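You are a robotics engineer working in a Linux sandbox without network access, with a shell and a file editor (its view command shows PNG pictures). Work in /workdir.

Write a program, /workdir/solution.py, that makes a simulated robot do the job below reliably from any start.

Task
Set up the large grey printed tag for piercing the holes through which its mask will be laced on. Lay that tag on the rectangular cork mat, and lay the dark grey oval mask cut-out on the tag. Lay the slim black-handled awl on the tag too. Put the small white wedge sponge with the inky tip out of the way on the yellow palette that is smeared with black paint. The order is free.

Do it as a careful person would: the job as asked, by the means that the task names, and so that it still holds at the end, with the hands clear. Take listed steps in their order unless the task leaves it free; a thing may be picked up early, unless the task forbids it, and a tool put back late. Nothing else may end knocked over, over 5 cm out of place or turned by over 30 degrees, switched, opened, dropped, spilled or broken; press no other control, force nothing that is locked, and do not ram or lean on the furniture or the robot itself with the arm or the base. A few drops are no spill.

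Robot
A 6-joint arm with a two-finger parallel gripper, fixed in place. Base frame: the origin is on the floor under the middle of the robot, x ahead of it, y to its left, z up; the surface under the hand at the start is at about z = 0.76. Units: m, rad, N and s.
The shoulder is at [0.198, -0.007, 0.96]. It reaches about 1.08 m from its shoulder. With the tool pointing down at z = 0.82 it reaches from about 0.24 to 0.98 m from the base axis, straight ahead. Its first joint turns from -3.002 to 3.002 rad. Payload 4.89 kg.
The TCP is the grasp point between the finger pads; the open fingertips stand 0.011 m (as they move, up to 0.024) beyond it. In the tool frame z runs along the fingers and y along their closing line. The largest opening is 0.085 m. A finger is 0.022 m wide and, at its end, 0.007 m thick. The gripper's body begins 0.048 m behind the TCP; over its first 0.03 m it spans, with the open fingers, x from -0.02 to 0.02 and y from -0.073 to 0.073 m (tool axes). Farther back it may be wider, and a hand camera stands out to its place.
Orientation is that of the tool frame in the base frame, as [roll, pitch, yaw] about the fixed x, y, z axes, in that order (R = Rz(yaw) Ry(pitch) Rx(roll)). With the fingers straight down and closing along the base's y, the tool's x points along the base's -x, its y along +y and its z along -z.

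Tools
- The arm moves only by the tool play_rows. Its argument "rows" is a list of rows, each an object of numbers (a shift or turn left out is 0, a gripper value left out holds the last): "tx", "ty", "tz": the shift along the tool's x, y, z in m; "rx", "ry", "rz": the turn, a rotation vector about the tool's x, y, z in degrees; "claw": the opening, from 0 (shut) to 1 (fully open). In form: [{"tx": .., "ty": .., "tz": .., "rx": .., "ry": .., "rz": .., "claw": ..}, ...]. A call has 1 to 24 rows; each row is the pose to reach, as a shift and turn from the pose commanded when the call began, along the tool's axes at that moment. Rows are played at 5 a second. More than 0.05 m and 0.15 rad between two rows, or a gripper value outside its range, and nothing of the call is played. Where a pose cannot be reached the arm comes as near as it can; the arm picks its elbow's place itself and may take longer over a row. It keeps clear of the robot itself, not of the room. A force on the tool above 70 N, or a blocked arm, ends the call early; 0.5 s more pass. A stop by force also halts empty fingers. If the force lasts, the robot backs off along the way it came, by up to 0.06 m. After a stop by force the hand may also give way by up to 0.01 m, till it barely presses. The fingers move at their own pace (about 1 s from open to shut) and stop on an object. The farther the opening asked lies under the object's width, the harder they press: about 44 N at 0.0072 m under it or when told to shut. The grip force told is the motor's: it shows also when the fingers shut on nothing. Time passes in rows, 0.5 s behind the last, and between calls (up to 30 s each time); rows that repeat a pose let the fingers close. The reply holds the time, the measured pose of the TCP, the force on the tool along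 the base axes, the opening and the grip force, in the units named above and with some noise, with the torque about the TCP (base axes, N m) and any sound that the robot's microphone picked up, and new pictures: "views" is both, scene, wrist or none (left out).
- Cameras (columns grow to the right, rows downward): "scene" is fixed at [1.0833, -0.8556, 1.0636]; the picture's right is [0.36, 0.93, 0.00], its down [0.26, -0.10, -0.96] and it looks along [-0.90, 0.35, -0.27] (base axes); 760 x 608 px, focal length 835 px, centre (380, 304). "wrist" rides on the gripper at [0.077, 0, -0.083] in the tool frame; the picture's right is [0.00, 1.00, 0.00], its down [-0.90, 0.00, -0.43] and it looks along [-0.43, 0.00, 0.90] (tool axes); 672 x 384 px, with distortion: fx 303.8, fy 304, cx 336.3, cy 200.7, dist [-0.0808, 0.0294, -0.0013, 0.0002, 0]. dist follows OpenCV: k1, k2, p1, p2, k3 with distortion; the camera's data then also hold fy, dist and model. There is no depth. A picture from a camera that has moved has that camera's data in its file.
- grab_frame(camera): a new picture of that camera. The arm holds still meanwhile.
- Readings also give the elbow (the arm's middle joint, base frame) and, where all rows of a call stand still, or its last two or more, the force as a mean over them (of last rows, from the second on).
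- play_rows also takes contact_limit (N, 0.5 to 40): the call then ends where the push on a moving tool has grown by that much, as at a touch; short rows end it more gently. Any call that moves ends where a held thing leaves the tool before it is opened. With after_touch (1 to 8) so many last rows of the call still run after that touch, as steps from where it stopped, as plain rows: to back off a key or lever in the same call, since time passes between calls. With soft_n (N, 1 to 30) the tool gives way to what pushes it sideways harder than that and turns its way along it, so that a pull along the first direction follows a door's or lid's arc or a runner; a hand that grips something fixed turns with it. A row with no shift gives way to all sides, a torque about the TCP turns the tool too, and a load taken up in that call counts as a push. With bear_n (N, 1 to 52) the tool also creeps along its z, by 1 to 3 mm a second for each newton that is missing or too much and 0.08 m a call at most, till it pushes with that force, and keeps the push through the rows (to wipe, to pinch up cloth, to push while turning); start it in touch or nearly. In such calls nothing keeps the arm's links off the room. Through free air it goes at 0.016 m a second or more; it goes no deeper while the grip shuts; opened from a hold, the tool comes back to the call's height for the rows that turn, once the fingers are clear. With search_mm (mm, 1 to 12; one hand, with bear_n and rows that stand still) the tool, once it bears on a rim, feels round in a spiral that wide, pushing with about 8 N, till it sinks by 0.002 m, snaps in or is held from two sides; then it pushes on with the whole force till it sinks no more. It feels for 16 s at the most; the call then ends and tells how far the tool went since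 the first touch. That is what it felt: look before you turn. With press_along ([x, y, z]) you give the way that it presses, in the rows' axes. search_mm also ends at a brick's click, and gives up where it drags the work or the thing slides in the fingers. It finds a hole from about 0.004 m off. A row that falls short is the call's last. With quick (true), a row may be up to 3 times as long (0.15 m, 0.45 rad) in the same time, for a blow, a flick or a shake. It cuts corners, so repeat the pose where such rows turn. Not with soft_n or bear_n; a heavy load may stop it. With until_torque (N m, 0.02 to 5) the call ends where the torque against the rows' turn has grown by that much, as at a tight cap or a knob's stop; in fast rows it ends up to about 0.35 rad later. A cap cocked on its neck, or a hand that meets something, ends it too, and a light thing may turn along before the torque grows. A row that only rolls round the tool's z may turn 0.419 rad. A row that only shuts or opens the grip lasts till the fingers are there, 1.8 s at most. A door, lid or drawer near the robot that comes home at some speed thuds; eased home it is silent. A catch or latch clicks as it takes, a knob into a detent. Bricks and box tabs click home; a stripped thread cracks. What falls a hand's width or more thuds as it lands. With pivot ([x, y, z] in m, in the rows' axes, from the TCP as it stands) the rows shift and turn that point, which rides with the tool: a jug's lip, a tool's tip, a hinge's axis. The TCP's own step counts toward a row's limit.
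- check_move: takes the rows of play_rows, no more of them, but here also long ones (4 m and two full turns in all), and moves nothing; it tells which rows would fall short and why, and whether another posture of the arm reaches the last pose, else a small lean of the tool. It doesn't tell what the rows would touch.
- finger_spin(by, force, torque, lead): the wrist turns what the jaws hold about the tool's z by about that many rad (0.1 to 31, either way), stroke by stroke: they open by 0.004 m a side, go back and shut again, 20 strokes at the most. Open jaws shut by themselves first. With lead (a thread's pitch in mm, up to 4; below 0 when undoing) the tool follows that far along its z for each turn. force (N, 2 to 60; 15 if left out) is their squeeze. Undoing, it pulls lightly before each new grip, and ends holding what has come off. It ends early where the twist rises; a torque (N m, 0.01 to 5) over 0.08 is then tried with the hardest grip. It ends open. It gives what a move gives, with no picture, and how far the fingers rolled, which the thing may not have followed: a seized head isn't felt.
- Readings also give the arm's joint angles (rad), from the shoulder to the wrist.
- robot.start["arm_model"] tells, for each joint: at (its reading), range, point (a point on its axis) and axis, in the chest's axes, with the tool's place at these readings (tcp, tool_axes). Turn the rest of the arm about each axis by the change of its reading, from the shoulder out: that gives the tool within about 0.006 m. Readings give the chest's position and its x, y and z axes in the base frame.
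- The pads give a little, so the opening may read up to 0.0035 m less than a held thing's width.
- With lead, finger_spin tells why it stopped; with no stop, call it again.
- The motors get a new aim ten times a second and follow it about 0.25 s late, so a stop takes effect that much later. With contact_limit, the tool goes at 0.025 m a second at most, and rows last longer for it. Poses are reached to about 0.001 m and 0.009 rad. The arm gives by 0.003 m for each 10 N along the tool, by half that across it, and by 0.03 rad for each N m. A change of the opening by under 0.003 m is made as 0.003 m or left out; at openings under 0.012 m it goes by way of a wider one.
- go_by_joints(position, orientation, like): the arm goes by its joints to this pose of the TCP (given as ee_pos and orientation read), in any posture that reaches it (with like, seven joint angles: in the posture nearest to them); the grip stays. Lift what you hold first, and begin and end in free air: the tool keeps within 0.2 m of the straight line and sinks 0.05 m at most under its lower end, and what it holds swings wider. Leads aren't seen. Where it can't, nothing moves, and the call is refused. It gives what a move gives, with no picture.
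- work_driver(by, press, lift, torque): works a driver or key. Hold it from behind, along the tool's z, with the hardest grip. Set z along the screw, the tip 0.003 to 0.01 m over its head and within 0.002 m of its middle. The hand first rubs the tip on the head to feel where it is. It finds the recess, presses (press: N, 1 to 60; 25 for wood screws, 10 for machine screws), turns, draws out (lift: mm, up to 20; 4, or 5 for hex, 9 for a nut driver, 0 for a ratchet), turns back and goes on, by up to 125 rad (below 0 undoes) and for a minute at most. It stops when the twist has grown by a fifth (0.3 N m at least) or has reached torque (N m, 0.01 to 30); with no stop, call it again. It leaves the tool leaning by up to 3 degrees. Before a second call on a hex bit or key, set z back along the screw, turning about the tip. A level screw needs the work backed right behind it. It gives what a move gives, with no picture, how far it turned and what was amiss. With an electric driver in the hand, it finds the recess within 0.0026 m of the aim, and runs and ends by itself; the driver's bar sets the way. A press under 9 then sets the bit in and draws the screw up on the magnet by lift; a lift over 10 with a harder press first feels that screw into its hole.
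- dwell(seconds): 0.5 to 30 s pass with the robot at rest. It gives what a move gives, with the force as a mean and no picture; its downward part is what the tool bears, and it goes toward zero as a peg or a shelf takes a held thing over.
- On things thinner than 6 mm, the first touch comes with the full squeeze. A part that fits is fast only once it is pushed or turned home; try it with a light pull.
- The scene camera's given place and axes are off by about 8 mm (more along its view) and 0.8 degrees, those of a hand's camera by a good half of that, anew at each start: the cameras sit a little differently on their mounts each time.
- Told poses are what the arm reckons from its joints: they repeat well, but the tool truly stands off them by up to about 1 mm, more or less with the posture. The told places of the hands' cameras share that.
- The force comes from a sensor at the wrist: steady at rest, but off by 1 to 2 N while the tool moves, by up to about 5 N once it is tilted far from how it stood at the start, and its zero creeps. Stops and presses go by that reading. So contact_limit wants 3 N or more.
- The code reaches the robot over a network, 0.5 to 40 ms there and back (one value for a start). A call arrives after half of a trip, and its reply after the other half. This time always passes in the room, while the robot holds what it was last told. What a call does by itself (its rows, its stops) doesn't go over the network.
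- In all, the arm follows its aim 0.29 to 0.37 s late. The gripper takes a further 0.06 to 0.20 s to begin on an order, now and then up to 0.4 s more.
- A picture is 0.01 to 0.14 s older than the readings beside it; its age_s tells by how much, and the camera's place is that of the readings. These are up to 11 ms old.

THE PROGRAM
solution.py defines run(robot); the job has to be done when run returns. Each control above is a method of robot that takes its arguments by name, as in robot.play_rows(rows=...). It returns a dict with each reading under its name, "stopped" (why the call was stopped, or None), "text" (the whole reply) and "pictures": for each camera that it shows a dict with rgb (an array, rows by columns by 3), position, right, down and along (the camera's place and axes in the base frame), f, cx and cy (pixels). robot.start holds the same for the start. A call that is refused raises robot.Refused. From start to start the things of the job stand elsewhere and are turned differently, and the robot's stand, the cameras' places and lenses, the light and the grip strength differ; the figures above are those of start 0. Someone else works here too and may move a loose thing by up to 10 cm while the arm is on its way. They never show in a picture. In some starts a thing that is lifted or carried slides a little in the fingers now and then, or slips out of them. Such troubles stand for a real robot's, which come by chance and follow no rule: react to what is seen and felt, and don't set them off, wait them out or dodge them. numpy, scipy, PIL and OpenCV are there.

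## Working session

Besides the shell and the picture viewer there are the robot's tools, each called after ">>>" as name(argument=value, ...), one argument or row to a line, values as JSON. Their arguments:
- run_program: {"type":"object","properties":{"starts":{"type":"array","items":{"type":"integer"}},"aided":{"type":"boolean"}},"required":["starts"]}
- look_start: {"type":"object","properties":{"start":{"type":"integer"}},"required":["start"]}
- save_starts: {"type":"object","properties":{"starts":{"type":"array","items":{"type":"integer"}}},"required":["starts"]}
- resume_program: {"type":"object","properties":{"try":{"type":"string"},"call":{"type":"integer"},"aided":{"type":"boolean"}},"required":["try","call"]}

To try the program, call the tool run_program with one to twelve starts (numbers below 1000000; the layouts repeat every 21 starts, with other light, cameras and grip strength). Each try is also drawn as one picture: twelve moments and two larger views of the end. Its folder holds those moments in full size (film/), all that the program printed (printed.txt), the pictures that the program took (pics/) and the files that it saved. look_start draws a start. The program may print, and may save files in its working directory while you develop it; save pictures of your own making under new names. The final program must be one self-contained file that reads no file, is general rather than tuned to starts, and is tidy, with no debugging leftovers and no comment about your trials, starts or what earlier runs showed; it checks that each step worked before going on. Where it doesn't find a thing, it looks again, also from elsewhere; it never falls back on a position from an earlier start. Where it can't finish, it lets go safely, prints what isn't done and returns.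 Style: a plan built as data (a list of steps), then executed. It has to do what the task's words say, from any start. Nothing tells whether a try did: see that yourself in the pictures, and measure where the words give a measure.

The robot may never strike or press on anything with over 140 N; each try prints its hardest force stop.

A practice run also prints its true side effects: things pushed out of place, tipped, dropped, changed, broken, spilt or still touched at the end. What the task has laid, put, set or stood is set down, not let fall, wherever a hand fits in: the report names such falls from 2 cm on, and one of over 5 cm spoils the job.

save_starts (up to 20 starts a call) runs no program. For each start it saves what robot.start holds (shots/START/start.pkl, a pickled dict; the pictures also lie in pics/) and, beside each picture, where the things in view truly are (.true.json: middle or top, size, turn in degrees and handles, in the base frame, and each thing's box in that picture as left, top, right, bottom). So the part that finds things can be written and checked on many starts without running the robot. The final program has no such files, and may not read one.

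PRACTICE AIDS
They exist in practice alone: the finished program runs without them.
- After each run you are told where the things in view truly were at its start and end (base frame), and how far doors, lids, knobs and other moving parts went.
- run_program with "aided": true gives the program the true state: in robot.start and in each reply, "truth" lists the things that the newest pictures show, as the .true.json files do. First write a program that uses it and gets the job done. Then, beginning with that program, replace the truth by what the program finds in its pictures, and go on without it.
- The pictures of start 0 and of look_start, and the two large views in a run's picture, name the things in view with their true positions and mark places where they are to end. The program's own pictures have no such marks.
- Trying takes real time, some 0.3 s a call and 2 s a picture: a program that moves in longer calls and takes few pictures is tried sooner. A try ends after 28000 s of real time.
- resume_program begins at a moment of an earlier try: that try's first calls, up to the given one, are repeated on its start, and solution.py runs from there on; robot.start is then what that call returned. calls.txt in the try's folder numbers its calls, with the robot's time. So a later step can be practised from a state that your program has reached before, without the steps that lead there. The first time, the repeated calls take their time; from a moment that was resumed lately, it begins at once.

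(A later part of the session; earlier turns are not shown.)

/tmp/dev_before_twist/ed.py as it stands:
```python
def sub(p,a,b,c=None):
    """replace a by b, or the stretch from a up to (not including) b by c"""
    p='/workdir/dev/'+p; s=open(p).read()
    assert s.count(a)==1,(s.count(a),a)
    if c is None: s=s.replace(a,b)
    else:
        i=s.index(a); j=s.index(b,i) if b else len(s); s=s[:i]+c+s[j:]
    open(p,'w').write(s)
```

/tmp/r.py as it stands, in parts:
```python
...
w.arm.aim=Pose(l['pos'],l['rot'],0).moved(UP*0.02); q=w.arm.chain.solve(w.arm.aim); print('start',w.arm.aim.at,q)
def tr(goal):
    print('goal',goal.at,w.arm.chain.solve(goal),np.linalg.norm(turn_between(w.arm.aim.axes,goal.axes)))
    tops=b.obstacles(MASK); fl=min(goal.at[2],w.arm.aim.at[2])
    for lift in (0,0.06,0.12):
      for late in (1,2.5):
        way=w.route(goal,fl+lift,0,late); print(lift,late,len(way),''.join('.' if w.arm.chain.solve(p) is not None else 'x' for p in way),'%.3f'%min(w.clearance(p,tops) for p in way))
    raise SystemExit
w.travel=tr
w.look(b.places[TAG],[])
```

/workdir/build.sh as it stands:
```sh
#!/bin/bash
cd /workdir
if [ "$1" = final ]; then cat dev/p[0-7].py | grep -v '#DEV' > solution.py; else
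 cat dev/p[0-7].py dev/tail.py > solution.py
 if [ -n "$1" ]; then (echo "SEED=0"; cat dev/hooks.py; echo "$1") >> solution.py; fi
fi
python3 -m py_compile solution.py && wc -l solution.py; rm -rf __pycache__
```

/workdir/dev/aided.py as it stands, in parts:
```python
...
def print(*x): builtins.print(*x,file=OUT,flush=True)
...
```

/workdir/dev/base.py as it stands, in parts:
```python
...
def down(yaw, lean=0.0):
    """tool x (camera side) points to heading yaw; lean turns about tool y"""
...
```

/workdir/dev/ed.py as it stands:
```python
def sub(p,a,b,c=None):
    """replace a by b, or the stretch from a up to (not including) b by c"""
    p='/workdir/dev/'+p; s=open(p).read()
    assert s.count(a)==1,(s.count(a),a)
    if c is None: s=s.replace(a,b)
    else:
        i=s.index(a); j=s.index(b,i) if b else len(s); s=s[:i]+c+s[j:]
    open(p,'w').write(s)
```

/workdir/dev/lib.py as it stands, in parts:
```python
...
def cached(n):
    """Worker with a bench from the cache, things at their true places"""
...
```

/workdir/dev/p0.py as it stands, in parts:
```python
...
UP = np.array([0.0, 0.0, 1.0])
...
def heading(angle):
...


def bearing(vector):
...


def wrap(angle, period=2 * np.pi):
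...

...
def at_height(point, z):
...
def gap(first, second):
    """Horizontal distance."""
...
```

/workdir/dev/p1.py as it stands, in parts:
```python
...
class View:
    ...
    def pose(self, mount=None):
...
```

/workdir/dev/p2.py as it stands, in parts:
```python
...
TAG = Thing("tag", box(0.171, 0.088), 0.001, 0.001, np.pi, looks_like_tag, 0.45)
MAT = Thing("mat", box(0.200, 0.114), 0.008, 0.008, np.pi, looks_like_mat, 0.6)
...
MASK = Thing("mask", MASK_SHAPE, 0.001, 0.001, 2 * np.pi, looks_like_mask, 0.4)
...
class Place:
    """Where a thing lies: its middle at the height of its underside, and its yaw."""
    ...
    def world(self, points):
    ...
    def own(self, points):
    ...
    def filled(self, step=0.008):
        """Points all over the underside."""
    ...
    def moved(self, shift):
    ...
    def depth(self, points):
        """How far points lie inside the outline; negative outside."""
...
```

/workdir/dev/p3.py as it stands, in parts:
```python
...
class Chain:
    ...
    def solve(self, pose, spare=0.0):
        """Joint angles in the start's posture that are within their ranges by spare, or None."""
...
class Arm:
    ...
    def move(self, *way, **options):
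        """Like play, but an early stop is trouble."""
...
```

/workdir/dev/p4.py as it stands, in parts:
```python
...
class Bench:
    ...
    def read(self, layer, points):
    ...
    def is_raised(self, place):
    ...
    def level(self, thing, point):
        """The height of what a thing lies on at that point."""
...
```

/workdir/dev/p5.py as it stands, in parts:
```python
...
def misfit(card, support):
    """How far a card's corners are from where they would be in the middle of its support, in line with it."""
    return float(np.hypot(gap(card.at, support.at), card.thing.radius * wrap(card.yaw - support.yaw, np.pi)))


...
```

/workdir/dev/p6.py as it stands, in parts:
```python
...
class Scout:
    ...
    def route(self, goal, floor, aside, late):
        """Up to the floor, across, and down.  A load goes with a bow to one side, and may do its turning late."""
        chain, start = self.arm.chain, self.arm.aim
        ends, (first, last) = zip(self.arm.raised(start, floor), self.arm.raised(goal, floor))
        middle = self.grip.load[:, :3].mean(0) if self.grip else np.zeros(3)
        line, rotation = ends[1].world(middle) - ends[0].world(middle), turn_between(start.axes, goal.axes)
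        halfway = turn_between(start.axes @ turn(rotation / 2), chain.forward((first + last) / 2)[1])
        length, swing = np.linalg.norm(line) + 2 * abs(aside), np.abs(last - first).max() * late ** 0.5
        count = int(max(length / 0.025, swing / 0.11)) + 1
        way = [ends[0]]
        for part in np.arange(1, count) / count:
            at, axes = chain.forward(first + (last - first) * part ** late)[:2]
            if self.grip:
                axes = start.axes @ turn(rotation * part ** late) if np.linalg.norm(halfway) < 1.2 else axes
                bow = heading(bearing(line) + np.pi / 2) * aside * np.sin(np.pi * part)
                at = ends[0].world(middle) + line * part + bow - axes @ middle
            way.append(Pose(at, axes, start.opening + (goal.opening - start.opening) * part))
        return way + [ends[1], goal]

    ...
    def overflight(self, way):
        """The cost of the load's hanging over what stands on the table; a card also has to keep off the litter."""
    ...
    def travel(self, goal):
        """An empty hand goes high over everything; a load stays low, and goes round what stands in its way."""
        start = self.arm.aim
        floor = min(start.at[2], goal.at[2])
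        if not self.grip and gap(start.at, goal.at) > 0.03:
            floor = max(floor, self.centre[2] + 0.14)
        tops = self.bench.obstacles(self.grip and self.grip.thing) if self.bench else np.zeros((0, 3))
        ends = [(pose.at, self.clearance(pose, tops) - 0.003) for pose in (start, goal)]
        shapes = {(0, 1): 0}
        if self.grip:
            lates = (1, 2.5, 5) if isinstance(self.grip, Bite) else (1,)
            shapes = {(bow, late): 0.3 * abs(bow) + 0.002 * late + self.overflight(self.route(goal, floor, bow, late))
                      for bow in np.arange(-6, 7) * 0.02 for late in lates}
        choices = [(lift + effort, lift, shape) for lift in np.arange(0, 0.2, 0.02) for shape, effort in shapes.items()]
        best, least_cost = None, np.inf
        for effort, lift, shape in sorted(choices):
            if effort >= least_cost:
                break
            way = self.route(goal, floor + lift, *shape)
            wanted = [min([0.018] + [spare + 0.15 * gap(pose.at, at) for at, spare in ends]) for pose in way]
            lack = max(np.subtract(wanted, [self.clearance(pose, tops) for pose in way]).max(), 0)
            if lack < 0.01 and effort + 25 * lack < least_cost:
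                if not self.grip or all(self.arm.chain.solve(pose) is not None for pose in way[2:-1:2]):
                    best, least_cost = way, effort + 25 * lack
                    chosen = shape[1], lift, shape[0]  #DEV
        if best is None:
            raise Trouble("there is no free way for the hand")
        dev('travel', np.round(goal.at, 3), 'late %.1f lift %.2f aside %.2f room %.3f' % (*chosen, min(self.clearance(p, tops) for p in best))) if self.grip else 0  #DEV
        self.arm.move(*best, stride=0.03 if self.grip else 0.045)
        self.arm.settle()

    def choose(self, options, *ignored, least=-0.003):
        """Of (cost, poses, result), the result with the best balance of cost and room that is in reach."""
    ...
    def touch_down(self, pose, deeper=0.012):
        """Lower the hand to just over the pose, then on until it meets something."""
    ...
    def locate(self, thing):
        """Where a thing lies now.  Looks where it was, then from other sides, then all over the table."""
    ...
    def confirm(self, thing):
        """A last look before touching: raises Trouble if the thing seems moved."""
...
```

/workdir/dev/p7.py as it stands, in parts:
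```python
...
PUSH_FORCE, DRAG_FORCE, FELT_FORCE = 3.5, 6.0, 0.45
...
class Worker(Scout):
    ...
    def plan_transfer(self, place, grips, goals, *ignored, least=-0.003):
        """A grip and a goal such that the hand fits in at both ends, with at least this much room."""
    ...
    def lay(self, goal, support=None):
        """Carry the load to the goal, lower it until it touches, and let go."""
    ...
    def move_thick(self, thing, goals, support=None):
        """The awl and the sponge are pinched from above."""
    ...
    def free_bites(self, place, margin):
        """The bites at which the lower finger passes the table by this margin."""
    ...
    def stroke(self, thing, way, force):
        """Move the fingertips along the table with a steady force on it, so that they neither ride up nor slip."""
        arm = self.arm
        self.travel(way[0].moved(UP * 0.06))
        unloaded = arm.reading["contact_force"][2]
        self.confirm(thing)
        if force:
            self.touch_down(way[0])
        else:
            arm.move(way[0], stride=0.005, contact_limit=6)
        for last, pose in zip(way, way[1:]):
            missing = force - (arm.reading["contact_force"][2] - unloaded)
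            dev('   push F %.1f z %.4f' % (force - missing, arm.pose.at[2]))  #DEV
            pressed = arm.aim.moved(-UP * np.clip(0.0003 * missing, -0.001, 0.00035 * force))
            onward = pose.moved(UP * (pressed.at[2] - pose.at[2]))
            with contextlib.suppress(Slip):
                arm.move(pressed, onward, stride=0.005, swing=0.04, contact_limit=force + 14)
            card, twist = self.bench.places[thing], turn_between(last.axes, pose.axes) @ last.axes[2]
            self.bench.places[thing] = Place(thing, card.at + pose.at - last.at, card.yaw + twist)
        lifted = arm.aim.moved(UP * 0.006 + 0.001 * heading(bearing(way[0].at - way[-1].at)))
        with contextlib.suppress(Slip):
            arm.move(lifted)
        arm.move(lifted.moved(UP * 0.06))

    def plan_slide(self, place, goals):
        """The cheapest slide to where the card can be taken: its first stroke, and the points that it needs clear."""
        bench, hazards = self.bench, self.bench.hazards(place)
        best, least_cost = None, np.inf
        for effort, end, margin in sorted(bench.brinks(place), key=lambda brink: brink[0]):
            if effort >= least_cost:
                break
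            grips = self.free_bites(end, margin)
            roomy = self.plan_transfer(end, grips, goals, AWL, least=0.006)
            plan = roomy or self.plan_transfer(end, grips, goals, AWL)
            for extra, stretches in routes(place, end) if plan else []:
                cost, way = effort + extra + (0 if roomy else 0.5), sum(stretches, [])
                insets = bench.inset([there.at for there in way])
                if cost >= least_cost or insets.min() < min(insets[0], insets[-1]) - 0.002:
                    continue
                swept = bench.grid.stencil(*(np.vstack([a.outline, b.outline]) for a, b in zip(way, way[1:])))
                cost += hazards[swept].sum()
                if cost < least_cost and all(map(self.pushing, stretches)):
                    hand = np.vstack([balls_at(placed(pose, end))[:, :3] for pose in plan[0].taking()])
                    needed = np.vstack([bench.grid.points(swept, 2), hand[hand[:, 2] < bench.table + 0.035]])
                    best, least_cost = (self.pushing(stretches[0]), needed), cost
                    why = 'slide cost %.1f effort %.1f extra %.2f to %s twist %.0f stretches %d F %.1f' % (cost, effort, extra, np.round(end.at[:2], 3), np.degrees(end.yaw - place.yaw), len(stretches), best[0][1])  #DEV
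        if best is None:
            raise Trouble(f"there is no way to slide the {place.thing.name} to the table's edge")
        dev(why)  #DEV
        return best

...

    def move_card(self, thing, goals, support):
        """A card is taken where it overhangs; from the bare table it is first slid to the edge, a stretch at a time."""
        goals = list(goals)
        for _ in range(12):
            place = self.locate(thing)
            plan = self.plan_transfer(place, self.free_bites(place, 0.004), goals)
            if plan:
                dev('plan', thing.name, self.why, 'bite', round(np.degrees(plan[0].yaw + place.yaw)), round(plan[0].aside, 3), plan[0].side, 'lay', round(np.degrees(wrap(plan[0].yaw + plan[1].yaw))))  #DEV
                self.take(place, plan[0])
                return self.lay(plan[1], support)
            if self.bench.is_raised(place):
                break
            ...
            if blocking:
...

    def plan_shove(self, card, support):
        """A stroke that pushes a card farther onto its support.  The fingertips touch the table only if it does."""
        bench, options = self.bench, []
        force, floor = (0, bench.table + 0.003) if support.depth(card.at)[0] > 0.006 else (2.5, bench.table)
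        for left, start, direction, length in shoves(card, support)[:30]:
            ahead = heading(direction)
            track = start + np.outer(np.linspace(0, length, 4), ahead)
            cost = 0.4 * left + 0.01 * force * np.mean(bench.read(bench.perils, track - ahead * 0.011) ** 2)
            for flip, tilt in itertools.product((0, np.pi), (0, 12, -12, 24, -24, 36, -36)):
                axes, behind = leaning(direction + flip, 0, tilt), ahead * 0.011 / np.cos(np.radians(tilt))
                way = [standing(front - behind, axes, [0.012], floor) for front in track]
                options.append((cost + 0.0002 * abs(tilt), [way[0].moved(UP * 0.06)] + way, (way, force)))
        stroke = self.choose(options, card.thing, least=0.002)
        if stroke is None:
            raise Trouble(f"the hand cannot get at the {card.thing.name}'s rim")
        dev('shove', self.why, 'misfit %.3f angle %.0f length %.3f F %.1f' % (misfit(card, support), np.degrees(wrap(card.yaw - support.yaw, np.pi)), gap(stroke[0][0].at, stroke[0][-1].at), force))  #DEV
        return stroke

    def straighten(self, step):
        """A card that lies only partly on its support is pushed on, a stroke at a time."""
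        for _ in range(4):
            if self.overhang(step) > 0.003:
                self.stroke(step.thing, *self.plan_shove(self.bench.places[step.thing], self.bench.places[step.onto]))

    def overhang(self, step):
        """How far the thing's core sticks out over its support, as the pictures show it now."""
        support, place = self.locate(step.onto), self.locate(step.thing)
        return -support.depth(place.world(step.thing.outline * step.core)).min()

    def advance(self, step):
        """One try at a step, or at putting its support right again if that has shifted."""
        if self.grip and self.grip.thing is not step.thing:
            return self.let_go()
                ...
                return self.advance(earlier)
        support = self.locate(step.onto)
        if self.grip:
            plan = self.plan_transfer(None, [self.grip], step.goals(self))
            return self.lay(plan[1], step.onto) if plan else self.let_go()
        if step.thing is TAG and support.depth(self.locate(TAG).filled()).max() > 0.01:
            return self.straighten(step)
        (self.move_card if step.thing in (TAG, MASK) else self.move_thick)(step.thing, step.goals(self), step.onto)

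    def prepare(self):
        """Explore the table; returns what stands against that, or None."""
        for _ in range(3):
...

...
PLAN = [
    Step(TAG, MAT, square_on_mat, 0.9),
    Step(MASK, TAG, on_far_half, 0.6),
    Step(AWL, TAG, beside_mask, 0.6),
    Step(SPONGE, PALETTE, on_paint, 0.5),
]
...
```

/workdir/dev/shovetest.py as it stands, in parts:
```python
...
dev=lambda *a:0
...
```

```bash
cd /workdir; python3 - <<'E'
exec(open('/workdir/dev/ed.py').read())
sub('p6.py','''        """Up to the floor, across, and down.  A load goes with a bow to one side, and may do its turning late."""
''','''        """Up to the floor, across, and down.

        With aside, the load goes on a line that is bowed so far, and may do its turning late; else the joints lead.
        """
''')
sub('p6.py',"+ 2 * abs(aside), np.abs","+ 2 * abs(aside or 0), np.abs")
sub('p6.py','''            if self.grip:
                axes = start.axes @''','''            if aside is not None:
                axes = start.axes @''')
sub('p6.py',"        shapes = {(0, 1): 0}\n","        shapes = {(None, 1): 1}\n")
sub('p6.py','''            shapes = {(bow, late): 0.3 * abs(bow) + 0.002 * late + self.overflight(self.route(goal, floor, bow, late))
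                      for bow in np.arange(-6, 7) * 0.02 for late in lates}
''','''            shapes |= {(bow, late): 0.3 * abs(bow) + 0.002 * late + self.overflight(self.route(goal, floor, bow, late))
                       for bow in np.arange(-6, 7) * 0.02 for late in lates}
''')
sub('p6.py',"in sorted(choices):","in sorted(choices, key=lambda choice: choice[0]):")
sub('p6.py',"if not self.grip or all(self.arm.chain.solve(pose)","if shape[0] is None or all(self.arm.chain.solve(pose)")
sub('p6.py',"chosen = shape[1], lift, shape[0]  #DEV","chosen = shape[1], lift, 9 if shape[0] is None else shape[0]  #DEV")
sub('p5.py','''    """How far a card's corners are from where they would be in the middle of its support, in line with it."""
    return float(np.hypot(gap(card.at, support.at), card.thing.radius * wrap(card.yaw - support.yaw, np.pi)))
''','''    """How far a card is from the middle of its support and, for the tag, from being in line with it."""
    skew = TAG.radius * wrap(card.yaw - support.yaw, np.pi) if card.thing is TAG else 0
    return float(np.hypot(gap(card.at, support.at), skew))
''')
sub('p7.py','''        if force:
            self.touch_down(way[0])
        else:
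            arm.move(way[0], stride=0.005, contact_limit=6)
''','''        self.touch_down(way[0])
''')
sub('p7.py','''    def plan_slide(self, place, goals):
''','''    def skim(self, thing, way, height):
        """Move the fingertips at a height over the table, reckoned from a touch on the table or on the mat."""
        arm = self.arm
        self.travel(way[0].moved(UP * 0.06))
        self.confirm(thing)
        self.touch_down(way[0].moved(UP * MAT.thickness), 0.02)
        rise = UP * (height + wrap(arm.pose.at[2] - way[0].at[2], MAT.thickness))
        dev('   skim felt %.4f' % (arm.pose.at[2] - way[0].at[2]))  #DEV
        arm.move(*[way[0].moved(rise)] * 2)
        dev('   skim at %.4f for %.4f' % (arm.pose.at[2] - way[0].at[2], rise[2]))  #DEV
        with contextlib.suppress(Slip):
            arm.move(way[-1].moved(rise), stride=0.005, contact_limit=8)
        dev('   skim end %.4f' % (arm.pose.at[2] - way[0].at[2]), arm.reading['contact_force'])  #DEV
        self.bench.places[thing] = self.bench.places[thing].moved((way[-1].at - way[0].at) / 2)
        self.retire(way)

    def retire(self, way):
        """Lift the fingertips at the end of a stroke, backing off the card's rim."""
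        lifted = self.arm.aim.moved(UP * 0.006 + 0.001 * heading(bearing(way[0].at - way[-1].at)))
        with contextlib.suppress(Slip):
            self.arm.move(lifted)
        self.arm.move(lifted.moved(UP * 0.06))

    def plan_slide(self, place, goals):
''')
sub('p7.py','''        lifted = arm.aim.moved(UP * 0.006 + 0.001 * heading(bearing(way[0].at - way[-1].at)))
        with contextlib.suppress(Slip):
            arm.move(lifted)
        arm.move(lifted.moved(UP * 0.06))
''','''        self.retire(way)
''')
sub('p7.py','''    def move_card(self, thing, goals, support):
''','''            plan = self.plan_transfer(place, self.free_bites(place, 0.004), goals)
''','''    def move_card(self, step):
        """A card is taken where it overhangs; from the bare table it is first slid to the edge, a stretch at a time."""
        thing, goals, mat = step.thing, list(step.goals(self)), self.bench.places[MAT]
        for _ in range(12):
            place = self.locate(thing)
            if not self.bench.is_raised(place) and mat.depth(place.filled()).max() > 0.12 * thing.width:
                return self.straighten(step)
''')
sub('p7.py',"                return self.lay(plan[1], support)\n            if self.bench","                return self.lay(plan[1], step.onto)\n            if self.bench")
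sub('p7.py','''    def plan_shove(self, card, support):
''','''        for left, start, direction, length in shoves''','''    def plan_shove(self, card, support, force):
        """The poses that push a card farther onto its support.  Fingertips that press on the table shun the litter."""
        bench, options = self.bench, []
''')
sub('p7.py',"[0.012], floor) for front in track]","[0.012], bench.table) for front in track]")
sub('p7.py',"[way[0].moved(UP * 0.06)] + way, (way, force)))\n        stroke = self.choose(options, card.thing, least=0.002)\n        if stroke is None:","[way[0].moved(UP * 0.06)] + way, way))\n        way = self.choose(options, card.thing, least=0.002)\n        if way is None:")
sub('p7.py',"gap(stroke[0][0].at, stroke[0][-1].at), force))  #DEV\n        return stroke","gap(way[0].at, way[-1].at), force))  #DEV\n        return way")
sub('p7.py','''    def straighten(self, step):
''','''    def overhang(self, step):
''','''    def straighten(self, step):
        """A card that lies partly on the mat is pushed on by its rim: off the table first, and then level."""
        for _ in range(4):
            mat = self.locate(MAT)
            if self.overhang(step) < 0.003:
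                return
            card, support = self.bench.places[step.thing], self.bench.places[step.onto]
            if mat.depth(card.at)[0] > 0.006:
                height = support.at[2] + 0.7 * step.onto.thickness - self.bench.table
                self.skim(step.thing, self.plan_shove(card, support, 0), height)
            else:
                self.stroke(step.thing, self.plan_shove(card, mat, PUSH_FORCE), PUSH_FORCE)

''')
sub('p7.py','''        if step.thing is TAG and support.depth(self.locate(TAG).filled()).max() > 0.01:
''','''
    def prepare(self):''','''        if step.thing in (TAG, MASK):
            return self.move_card(step)
        self.move_thick(step.thing, step.goals(self), step.onto)
''')
sub('p7.py',"        support = self.locate(step.onto)\n        if self.grip:","        self.locate(step.onto)\n        if self.grip:")
sub('p7.py',"cost = 0.4 * left + 0.01 * force *","cost = 0.4 * left + 0.007 * force *")
E
cat dev/shovetest.py; sed -n '/def move_card/,/def prepare/p' dev/p7.py | grep -v DEV
```

```text
exec(open('/workdir/dev/lib.py').read())
dev=lambda *a:0
r=np.random.default_rng(1); res=[]
for n in ('251','254','176'):
    w,d=cached(n); b=w.bench; m=b.places[MAT]; near=np.sign(m.own(b.places[TAG].at)[1]); end=np.sign(m.own(b.places[MASK].at)[0])
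    for k in range(8):
        s=r.uniform(0,0.12); t=Place(TAG,m.world([end*r.uniform(-0.01,0.04),near*s]),m.yaw-np.radians(np.interp(s,[0,.03,.12],[0,35,65])+r.uniform(-12,12)))
        if m.depth(t.filled()).max()<0.01: continue
        c=r.uniform(0.055,0.095); log=['%.0f/%.0f'%(1000*s,np.degrees(wrap(t.yaw-m.yaw,np.pi)))]; t0=time.time()
        def stroke(thing,way,force):
            global t
            u=(way[-1].at-way[0].at)*[1,1,0]; L=np.linalg.norm(u); u/=L; p=way[0].at-way[0].axes[:,2]*(way[0].at[2]-t.at[2])/way[0].axes[2,2]+u*0.011
            for i in range(int(L/0.001)):
                p=p+u*0.001; tips=p+np.outer([-.013,-.006,.006,.013],np.cross(UP,u)); dp=t.depth(tips)
                if dp.max()>0:
                    lv=(tips[dp.argmax()]-t.at)*[1,1,0]; st=u*dp.max(); tw=np.cross(lv,st)[2]/(lv@lv+c*c)
                    t=Place(TAG,t.at+st-tw*np.cross(UP,lv),t.yaw+tw)
        w.stroke=stroke
        for i in range(14):
            t.at[2]=b.level(TAG,t.at); b.places[TAG]=t; over=-m.depth(t.world(TAG.outline*0.9)).min(); log.append('%.0f'%(1000*over))
            if over<0.003+0.001*(i//4): break
            try: stroke(TAG,*w.plan_shove(t,m))
            except Trouble: log.append('STUCK %.0f'%np.degrees(wrap(t.yaw-m.yaw,np.pi))); break
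        print(n,' '.join(log),'(%.1fs each)'%((time.time()-t0)/max(i,1)))
    def move_card(self, step):
        """A card is taken where it overhangs; from the bare table it is first slid to the edge, a stretch at a time."""
        thing, goals, mat = step.thing, list(step.goals(self)), self.bench.places[MAT]
        for _ in range(12):
            place = self.locate(thing)
            if not self.bench.is_raised(place) and mat.depth(place.filled()).max() > 0.12 * thing.width:
                return self.straighten(step)
            plan = self.plan_transfer(place, self.free_bites(place, 0.004), goals)
            if plan:
                self.take(place, plan[0])
                return self.lay(plan[1], step.onto)
            if self.bench.is_raised(place):
                break
            stroke, needed = self.plan_slide(place, goals)
            blocking = self.in_the_way(needed)
            if blocking:
                self.move_thick(blocking.thing, out_of_the_way(self.bench, blocking, needed))
            else:
                self.stroke(thing, *stroke)
        raise Trouble(f"the fingers cannot get under the {thing.name}")

    def plan_shove(self, card, support, force):
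        """The poses that push a card farther onto its support.  Fingertips that press on the table shun the litter."""
        bench, options = self.bench, []
        for left, start, direction, length in shoves(card, support)[:30]:
            ahead = heading(direction)
            track = start + np.outer(np.linspace(0, length, 4), ahead)
            cost = 0.4 * left + 0.007 * force * np.mean(bench.read(bench.perils, track - ahead * 0.011) ** 2)
            for flip, tilt in itertools.product((0, np.pi), (0, 12, -12, 24, -24, 36, -36)):
                axes, behind = leaning(direction + flip, 0, tilt), ahead * 0.011 / np.cos(np.radians(tilt))
                way = [standing(front - behind, axes, [0.012], bench.table) for front in track]
                options.append((cost + 0.0002 * abs(tilt), [way[0].moved(UP * 0.06)] + way, way))
        way = self.choose(options, card.thing, least=0.002)
        if way is None:
            raise Trouble(f"the hand cannot get at the {card.thing.name}'s rim")
        return way

    def straighten(self, step):
        """A card that lies partly on the mat is pushed on by its rim: off the table first, and then level."""
        for _ in range(4):
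            mat = self.locate(MAT)
            if self.overhang(step) < 0.003:
                return
            card, support = self.bench.places[step.thing], self.bench.places[step.onto]
            if mat.depth(card.at)[0] > 0.006:
                height = support.at[2] + 0.7 * step.onto.thickness - self.bench.table
                self.skim(step.thing, self.plan_shove(card, support, 0), height)
            else:
                self.stroke(step.thing, self.plan_shove(card, mat, PUSH_FORCE), PUSH_FORCE)

    def overhang(self, step):
        """How far the thing's core sticks out over its support, as the pictures show it now."""
        support, place = self.locate(step.onto), self.locate(step.thing)
        return -support.depth(place.world(step.thing.outline * step.core)).min()

    def advance(self, step):
        """One try at a step, or at putting its support right again if that has shifted."""
        if self.grip and self.grip.thing is not step.thing:
            return self.let_go()
        for earlier in PLAN:
            if earlier.thing is step.onto and not self.grip and self.overhang(earlier) > 0.01:
                return self.advance(earlier)
        self.locate(step.onto)
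        if self.grip:
            plan = self.plan_transfer(None, [self.grip], step.goals(self))
            return self.lay(plan[1], step.onto) if plan else self.let_go()
        if step.thing in (TAG, MASK):
            return self.move_card(step)
        self.move_thick(step.thing, step.goals(self), step.onto)

    def prepare(self):
```

```bash
cd /workdir; cat > dev/shovetest.py <<'E'
exec(open('/workdir/dev/lib.py').read())
dev=lambda *a:0
r=np.random.default_rng(1)
for n in ('251','254','176'):
    w,d=cached(n); b=w.bench; m=b.places[MAT]; near=np.sign(m.own(b.places[TAG].at)[1]); end=np.sign(m.own(b.places[MASK].at)[0])
    for k in range(10):
        step=PLAN[k>=3]; th=step.thing
        if th is TAG:
            s=r.uniform(0,0.12); t=Place(TAG,m.world([end*r.uniform(-0.01,0.04),near*s]),m.yaw-np.radians(np.interp(s,[0,.03,.12],[0,35,65])+r.uniform(-12,12)))
        else:
            b.places[TAG]=Place(TAG,at_height(m.at+[*r.uniform(-.005,.005,2),0],m.top),m.yaw+r.uniform(-.06,.06))
            s=r.uniform(0.035,0.08); t=Place(MASK,m.world([end*r.uniform(-0.02,0.09),near*s]),r.uniform(0,6.28))
        if m.depth(t.filled()).max()<0.12*th.width: continue
        c=r.uniform(0.6,1.0)*th.radius; log=[th.name,'%.0f/%.0f'%(1000*s,np.degrees(wrap(t.yaw-m.yaw,np.pi)))]; t0=time.time()
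        def stroke(thing,way,force):
            global t
            log.append('S' if force>1 else 'k')
            u=(way[-1].at-way[0].at)*[1,1,0]; L=np.linalg.norm(u); u/=L; p=way[0].at-way[0].axes[:,2]*(way[0].at[2]-b.table)/way[0].axes[2,2]+u*0.011
            for i in range(int(L/0.001)):
                p=p+u*0.001; tips=p+np.outer([-.013,-.006,.006,.013],np.cross(UP,u)); dp=t.depth(tips)
                if dp.max()>0:
                    lv=(tips[dp.argmax()]-t.at)*[1,1,0]; st=u*dp.max(); tw=np.cross(lv,st)[2]/(lv@lv+c*c)
                    t=Place(th,t.at+st-tw*np.cross(UP,lv),t.yaw+tw)
        def locate(thing):
            t.at[2]=b.level(th,t.at); b.places[th]=t; return b.places[thing]
        w.stroke=w.skim=stroke; w.locate=locate
        for i in range(3):
            over=w.overhang(step); log.append('%.0f'%(1000*over))
            if over<0.003+0.001*i: break
            try: w.straighten(step)
            except Trouble: log.append('STUCK')
        print(n,' '.join(log),'(%.1fs)'%(time.time()-t0))
E
python3 dev/shovetest.py; sed -i 's/^def tr(goal):/def tr_(goal):/; s/^w.travel=tr/w.arm.move=lambda *a,**k:0; w.picture=lambda:0/' /tmp/r.py; python3 /tmp/r.py | tail -1
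```

```text
251 tag 61/-37 82 S k k k 11 k k k k 7 k k k k (5.1s)
251 tag 37/-45 63 k k k k 11 k k k k 7 k k (4.8s)
251 tag 66/-53 94 S k k -2 (0.9s)
251 mask 55/-80 31 S -1 (0.2s)
251 mask 57/-59 31 S -4 (0.3s)
251 mask 76/-35 47 S k -9 (0.5s)
251 mask 62/77 36 S k -11 (0.4s)
251 mask 72/58 44 S 1 (0.3s)
251 mask 73/-90 53 S k -9 (0.6s)
254 tag 33/-39 55 k k 2 (0.9s)
254 tag 100/-52 128 S k k k 6 k k 3 (3.6s)
254 tag 97/-49 124 S k -2 (1.1s)
254 mask 36/-74 18 k 2 (0.3s)
254 mask 70/74 49 S k -11 (0.5s)
254 mask 49/19 22 k -7 (0.3s)
254 mask 40/-88 16 k -6 (0.2s)
254 mask 63/78 46 S k -6 (0.5s)
254 mask 47/48 15 k -11 (0.2s)
254 mask 54/-61 33 S k -9 (0.3s)
176 tag 101/-55 130 S k -4 (1.2s)
176 tag 44/-33 62 k -4 (0.4s)
176 tag 38/-39 60 k k k k 5 k k 1 (3.5s)
176 mask 62/23 37 S k k -11 (0.8s)
176 mask 41/57 13 k -4 (0.2s)
176 mask 78/61 55 S k -10 (0.6s)
176 mask 53/78 27 S -4 (0.2s)
176 mask 58/-83 40 S k -13 (0.4s)
176 mask 51/-88 26 S 0 (0.2s)
176 mask 79/44 55 S k -8 (0.5s)
travel [ 0.653 -0.555  0.968] late 1.0 lift 0.00 aside 9.00 room 0.050
```

```bash
cd /workdir; sed -n '103,110p' runs/065_start263/calls.txt; ls shots | tr '\n' ' '; ./build.sh "RESUME=263"
```

```text
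103 292.4 s play_rows
104 293.4 s play_rows
105 295.2 s play_rows
106 296.9 s play_rows
107 297.9 s play_rows
108 303.0 s play_rows
109 303.0 s grab_frame
110 317.6 s play_rows
0 1 10 11 12 13 14 15 16 17 18 19 2 20 21 22 3 4 5 6 7 8 9 1918 solution.py
```

>>> resume_program(
  try="065_start263",
  call=107,
  aided=true,
)

```text
start 263: the program ran to its end; ended at 664 s after 114 calls; force stops 0; side effects: none; picture: runs/066_start263/film.png
truly, at the start (base frame, m): printed tag middle [0.526, -0.552, 0.761], turned -137.0 degrees; cork piercing mat top [0.771, -0.65, 0.768], turned -135.0 degrees; mask cut-out middle [0.53, -0.7, 0.804], turned -135.0 degrees; awl middle [0.287, -0.574, 0.767], turned -116.0 degrees; wedge sponge middle [0.336, -0.623, 0.767]; paint palette middle [0.406, -0.796, 0.765], turned -135.0 degrees; ink roller middle [0.147, -0.682, 0.77], turned -135.0 degrees; rubber roller middle [0.179, -0.714, 0.777], turned to -0.0 degrees (shut 0.0, open 360.0); coffee mug middle [0.329, -0.747, 0.81], turned -127.0 degrees; computer mouse middle [0.212, -0.796, 0.773], turned -135.0 degrees; plastic cup middle [0.289, -0.856, 0.797], turned -135.0 degrees; plastic spatula middle [0.345, -0.801, 0.764], turned -135.0 degrees; short eyelash yarn middle [0.433, -0.664, 0.761]; plastic card middle [0.398, -0.823, 0.767], turned -135.0 degrees; rinse jar middle [0.351, -0.894, 0.813], turned -135.0 degrees; long eyelash yarn middle [0.444, -0.768, 0.761]
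truly, at the end (base frame, m): printed tag middle [0.776, -0.654, 0.769], turned -45.0 degrees; cork piercing mat top [0.775, -0.652, 0.768], turned -135.0 degrees; mask cut-out middle [0.769, -0.647, 0.77], turned -127.0 degrees; awl middle [0.746, -0.637, 0.777], turned -135.0 degrees; wedge sponge middle [0.409, -0.79, 0.775]; paint palette middle [0.406, -0.796, 0.765], turned -135.0 degrees; lid middle [0.754, -0.49, 0.818], turned 15.0 degrees; cork piercing mat middle [0.775, -0.652, 0.764], turned -135.0 degrees; punch lever middle [0.656, -0.769, 0.826], turned to -0.0 degrees (shut 0.0, open 24.0); medium jar middle [0.754, -0.49, 0.79], turned 15.0 degrees; punch pin middle [0.62, -0.733, 0.787], slid to -0.0 (shut 0.0, open 0.006); lever punch middle [0.649, -0.762, 0.782], turned -135.0 degrees; brick stencil middle [0.704, -0.48, 0.76], its own corners [[0.704, -0.405, 0.76], [0.653, -0.426, 0.76], [0.704, -0.554, 0.76], [0.755, -0.533, 0.76]], 100% lying open; shallow paint pot middle [0.751, -0.441, 0.768], turned -135.0 degrees; thread spool middle [0.529, -0.698, 0.782], turned -135.0 degrees; small glue bottle middle [0.745, -0.403, 0.768], turned -66.0 degrees
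truly, parts that move: rubber roller turns from 0 (shut) to 360 (open) degrees: -0 at the start, -0 to -0 on the way, -0 at the end; punch lever turns from 0 (shut) to 24 (open) degrees: -0 at the start, -0 to -0 on the way, -0 at the end; punch pin slides from 0 (shut) to 6 (open) mm: -0 at the start, -0 to -0 on the way, -0 at the end; binder clip handle turns from 0 (shut) to 32 (open) degrees: -0 at the start, -0 to -0 on the way, -0 at the end
```

```bash
cd /workdir; sed -n '/== lay the tag/,/== lay the sponge/p' runs/066_start263/out.txt | grep -v "pic \|survey\|confirm\|hold"  | cut -c1-130 | head -70
```

```text
== lay the tag on the mat  t=377.9
  spot mat 0.74 [ 0.7719 -0.6502  0.7595] 45 err 1mm
  spot tag 0.72 [ 0.7735 -0.6522  0.7675] 45 err 1mm
overhang tag -0.0142
== lay the mask on the tag  t=415.8
  spot mat 0.74 [ 0.7719 -0.6502  0.7595] 45 err 1mm
  spot tag 0.72 [ 0.7735 -0.6522  0.7675] 45 err 1mm
  spot tag 0.72 [ 0.7735 -0.6522  0.7675] 45 err 1mm
  spot mask 0.69 [ 0.6872 -0.6395  0.7595] 0 err 2mm
  spot mat 0.74 [ 0.7719 -0.6502  0.7595] 45 err 1mm
  spot tag 0.72 [ 0.7735 -0.6522  0.7675] 45 err 1mm
  spot mask 0.69 [ 0.6872 -0.6395  0.7595] 0 err 2mm
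shove room 0.0140 cost 0.0113 misfit 0.085 angle -45 length 0.082 F 3.5
   push F 0.8 z 0.7839
   push F 2.5 z 0.7838
   push F 3.4 z 0.7837
     [moved call 56] cork piercing mat [ 0.771 -0.651  0.768] -> [ 0.775 -0.652  0.768] -135.0 None
     [moved call 56] mask cut-out [ 0.689 -0.64   0.767] -> [ 0.748 -0.63   0.77 ] -127.0 0
  spot mat 0.79 [ 0.7747 -0.651   0.7595] 45 err 1mm
  spot tag 0.63 [ 0.7763 -0.6522  0.7675] 45 err 2mm
  spot mask 0.86 [ 0.7482 -0.6296  0.7685] -37 err 0mm
  spot mask 0.94 [ 0.7492 -0.6296  0.7685] -37 err 1mm
shove room 0.0140 cost 0.0035 misfit 0.035 angle -82 length 0.040 F 0.0
   skim felt -0.0003
   skim at 0.0083 for 0.0084
   skim end 0.0087 [0.4, 0.6, -0.6]
     [moved call 70] mask cut-out [ 0.748 -0.63   0.77 ] -> [ 0.769 -0.647  0.77 ] -127.0 0
  spot mat 0.83 [ 0.7755 -0.651   0.7595] 45 err 1mm
  spot tag 0.75 [ 0.7763 -0.6522  0.7675] 45 err 2mm
  spot mask 0.88 [ 0.7702 -0.6458  0.7685] -37 err 2mm
  spot tag 0.75 [ 0.7763 -0.6522  0.7675] 45 err 2mm
  spot mask 0.88 [ 0.7702 -0.6458  0.7685] -37 err 2mm
overhang mask -0.0126
== lay the awl on the tag  t=503.7
  spot mat 0.83 [ 0.7755 -0.651   0.7595] 45 err 1mm
  spot tag 0.75 [ 0.7763 -0.6522  0.7675] 45 err 2mm
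  spot tag 0.75 [ 0.7763 -0.6522  0.7675] 45 err 2mm
  spot awl 0.87 [ 0.2923 -0.5646  0.7595] -115 err 11mm
plan awl room 0.0140 cost 0.0398 grip cost 0.0024
took awl 0.0141 29.3
     [moved call 80] awl [ 0.287 -0.574  0.767] -> [ 0.287 -0.574  0.795] -114.0 8
travel [ 0.752 -0.627  0.822] late 1.0 lift 0.06 aside 0.04 room 0.021
over awl 0.0141 29.9
     [moved call 83] awl [ 0.287 -0.574  0.795] -> [ 0.746 -0.638  0.802] -135.0 8
touch dz 0.0008 [0.9, -0.2, 0.1]
     [moved call 91] awl [ 0.746 -0.638  0.802] -> [ 0.746 -0.637  0.777] -135.0 9
  spot tag 0.75 [ 0.7763 -0.653   0.7675] 45 err 1mm
  spot awl 0.87 [ 0.7537 -0.6303  0.7685] -135 err 10mm
overhang awl -0.0074
== lay the sponge on the palette  t=592.9
== lay the tag on the mat  t=651.3
  spot mat 0.86 [ 0.7755 -0.651   0.7595] 45 err 1mm
  spot tag 0.75 [ 0.7763 -0.6522  0.7675] 45 err 2mm
overhang tag -0.0154
== lay the mask on the tag  t=663.8
  spot tag 0.75 [ 0.7763 -0.6522  0.7675] 45 err 2mm
  spot mask 0.44 [ 0.7702 -0.6458  0.7685] -37 err 2mm
overhang mask -0.0126
== lay the awl on the tag  t=663.8
  spot tag 0.75 [ 0.7763 -0.6522  0.7675] 45 err 2mm
  spot awl 0.87 [ 0.7537 -0.6296  0.7685] -135 err 11mm
overhang awl -0.0075
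== lay the sponge on the palette  t=663.8
```

View /workdir/runs/066_start263/film.png

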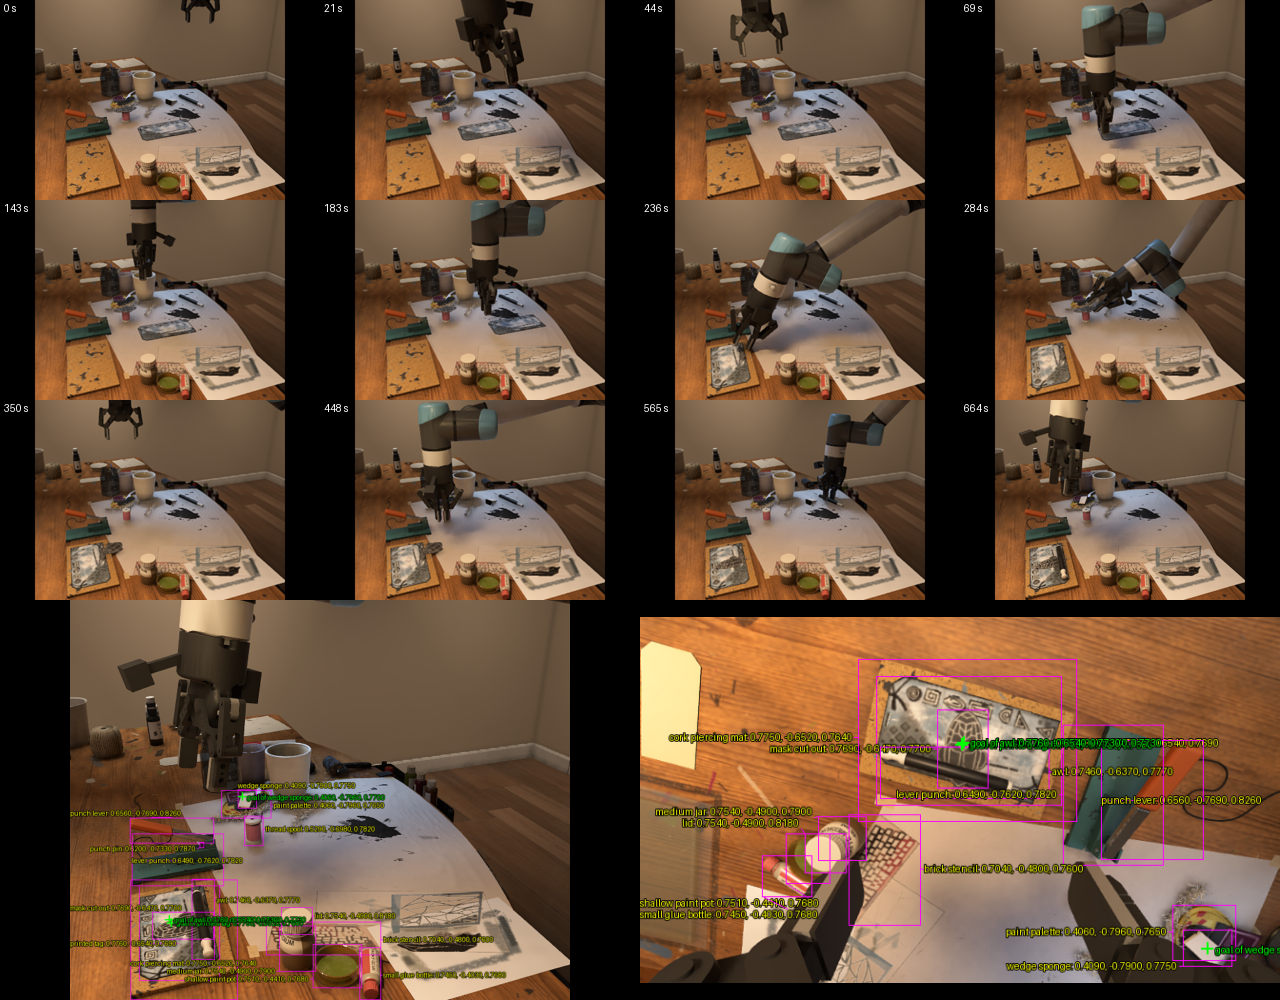

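```bash
cd /workdir; rm -rf dev_bak_0200; mkdir dev_bak_0200; cp dev/*.py dev_bak_0200/; ./build.sh "DROP={'tag':(0.78,0.97),'mask':(0.62,0.8)}"
```

```text
1918 solution.py
```

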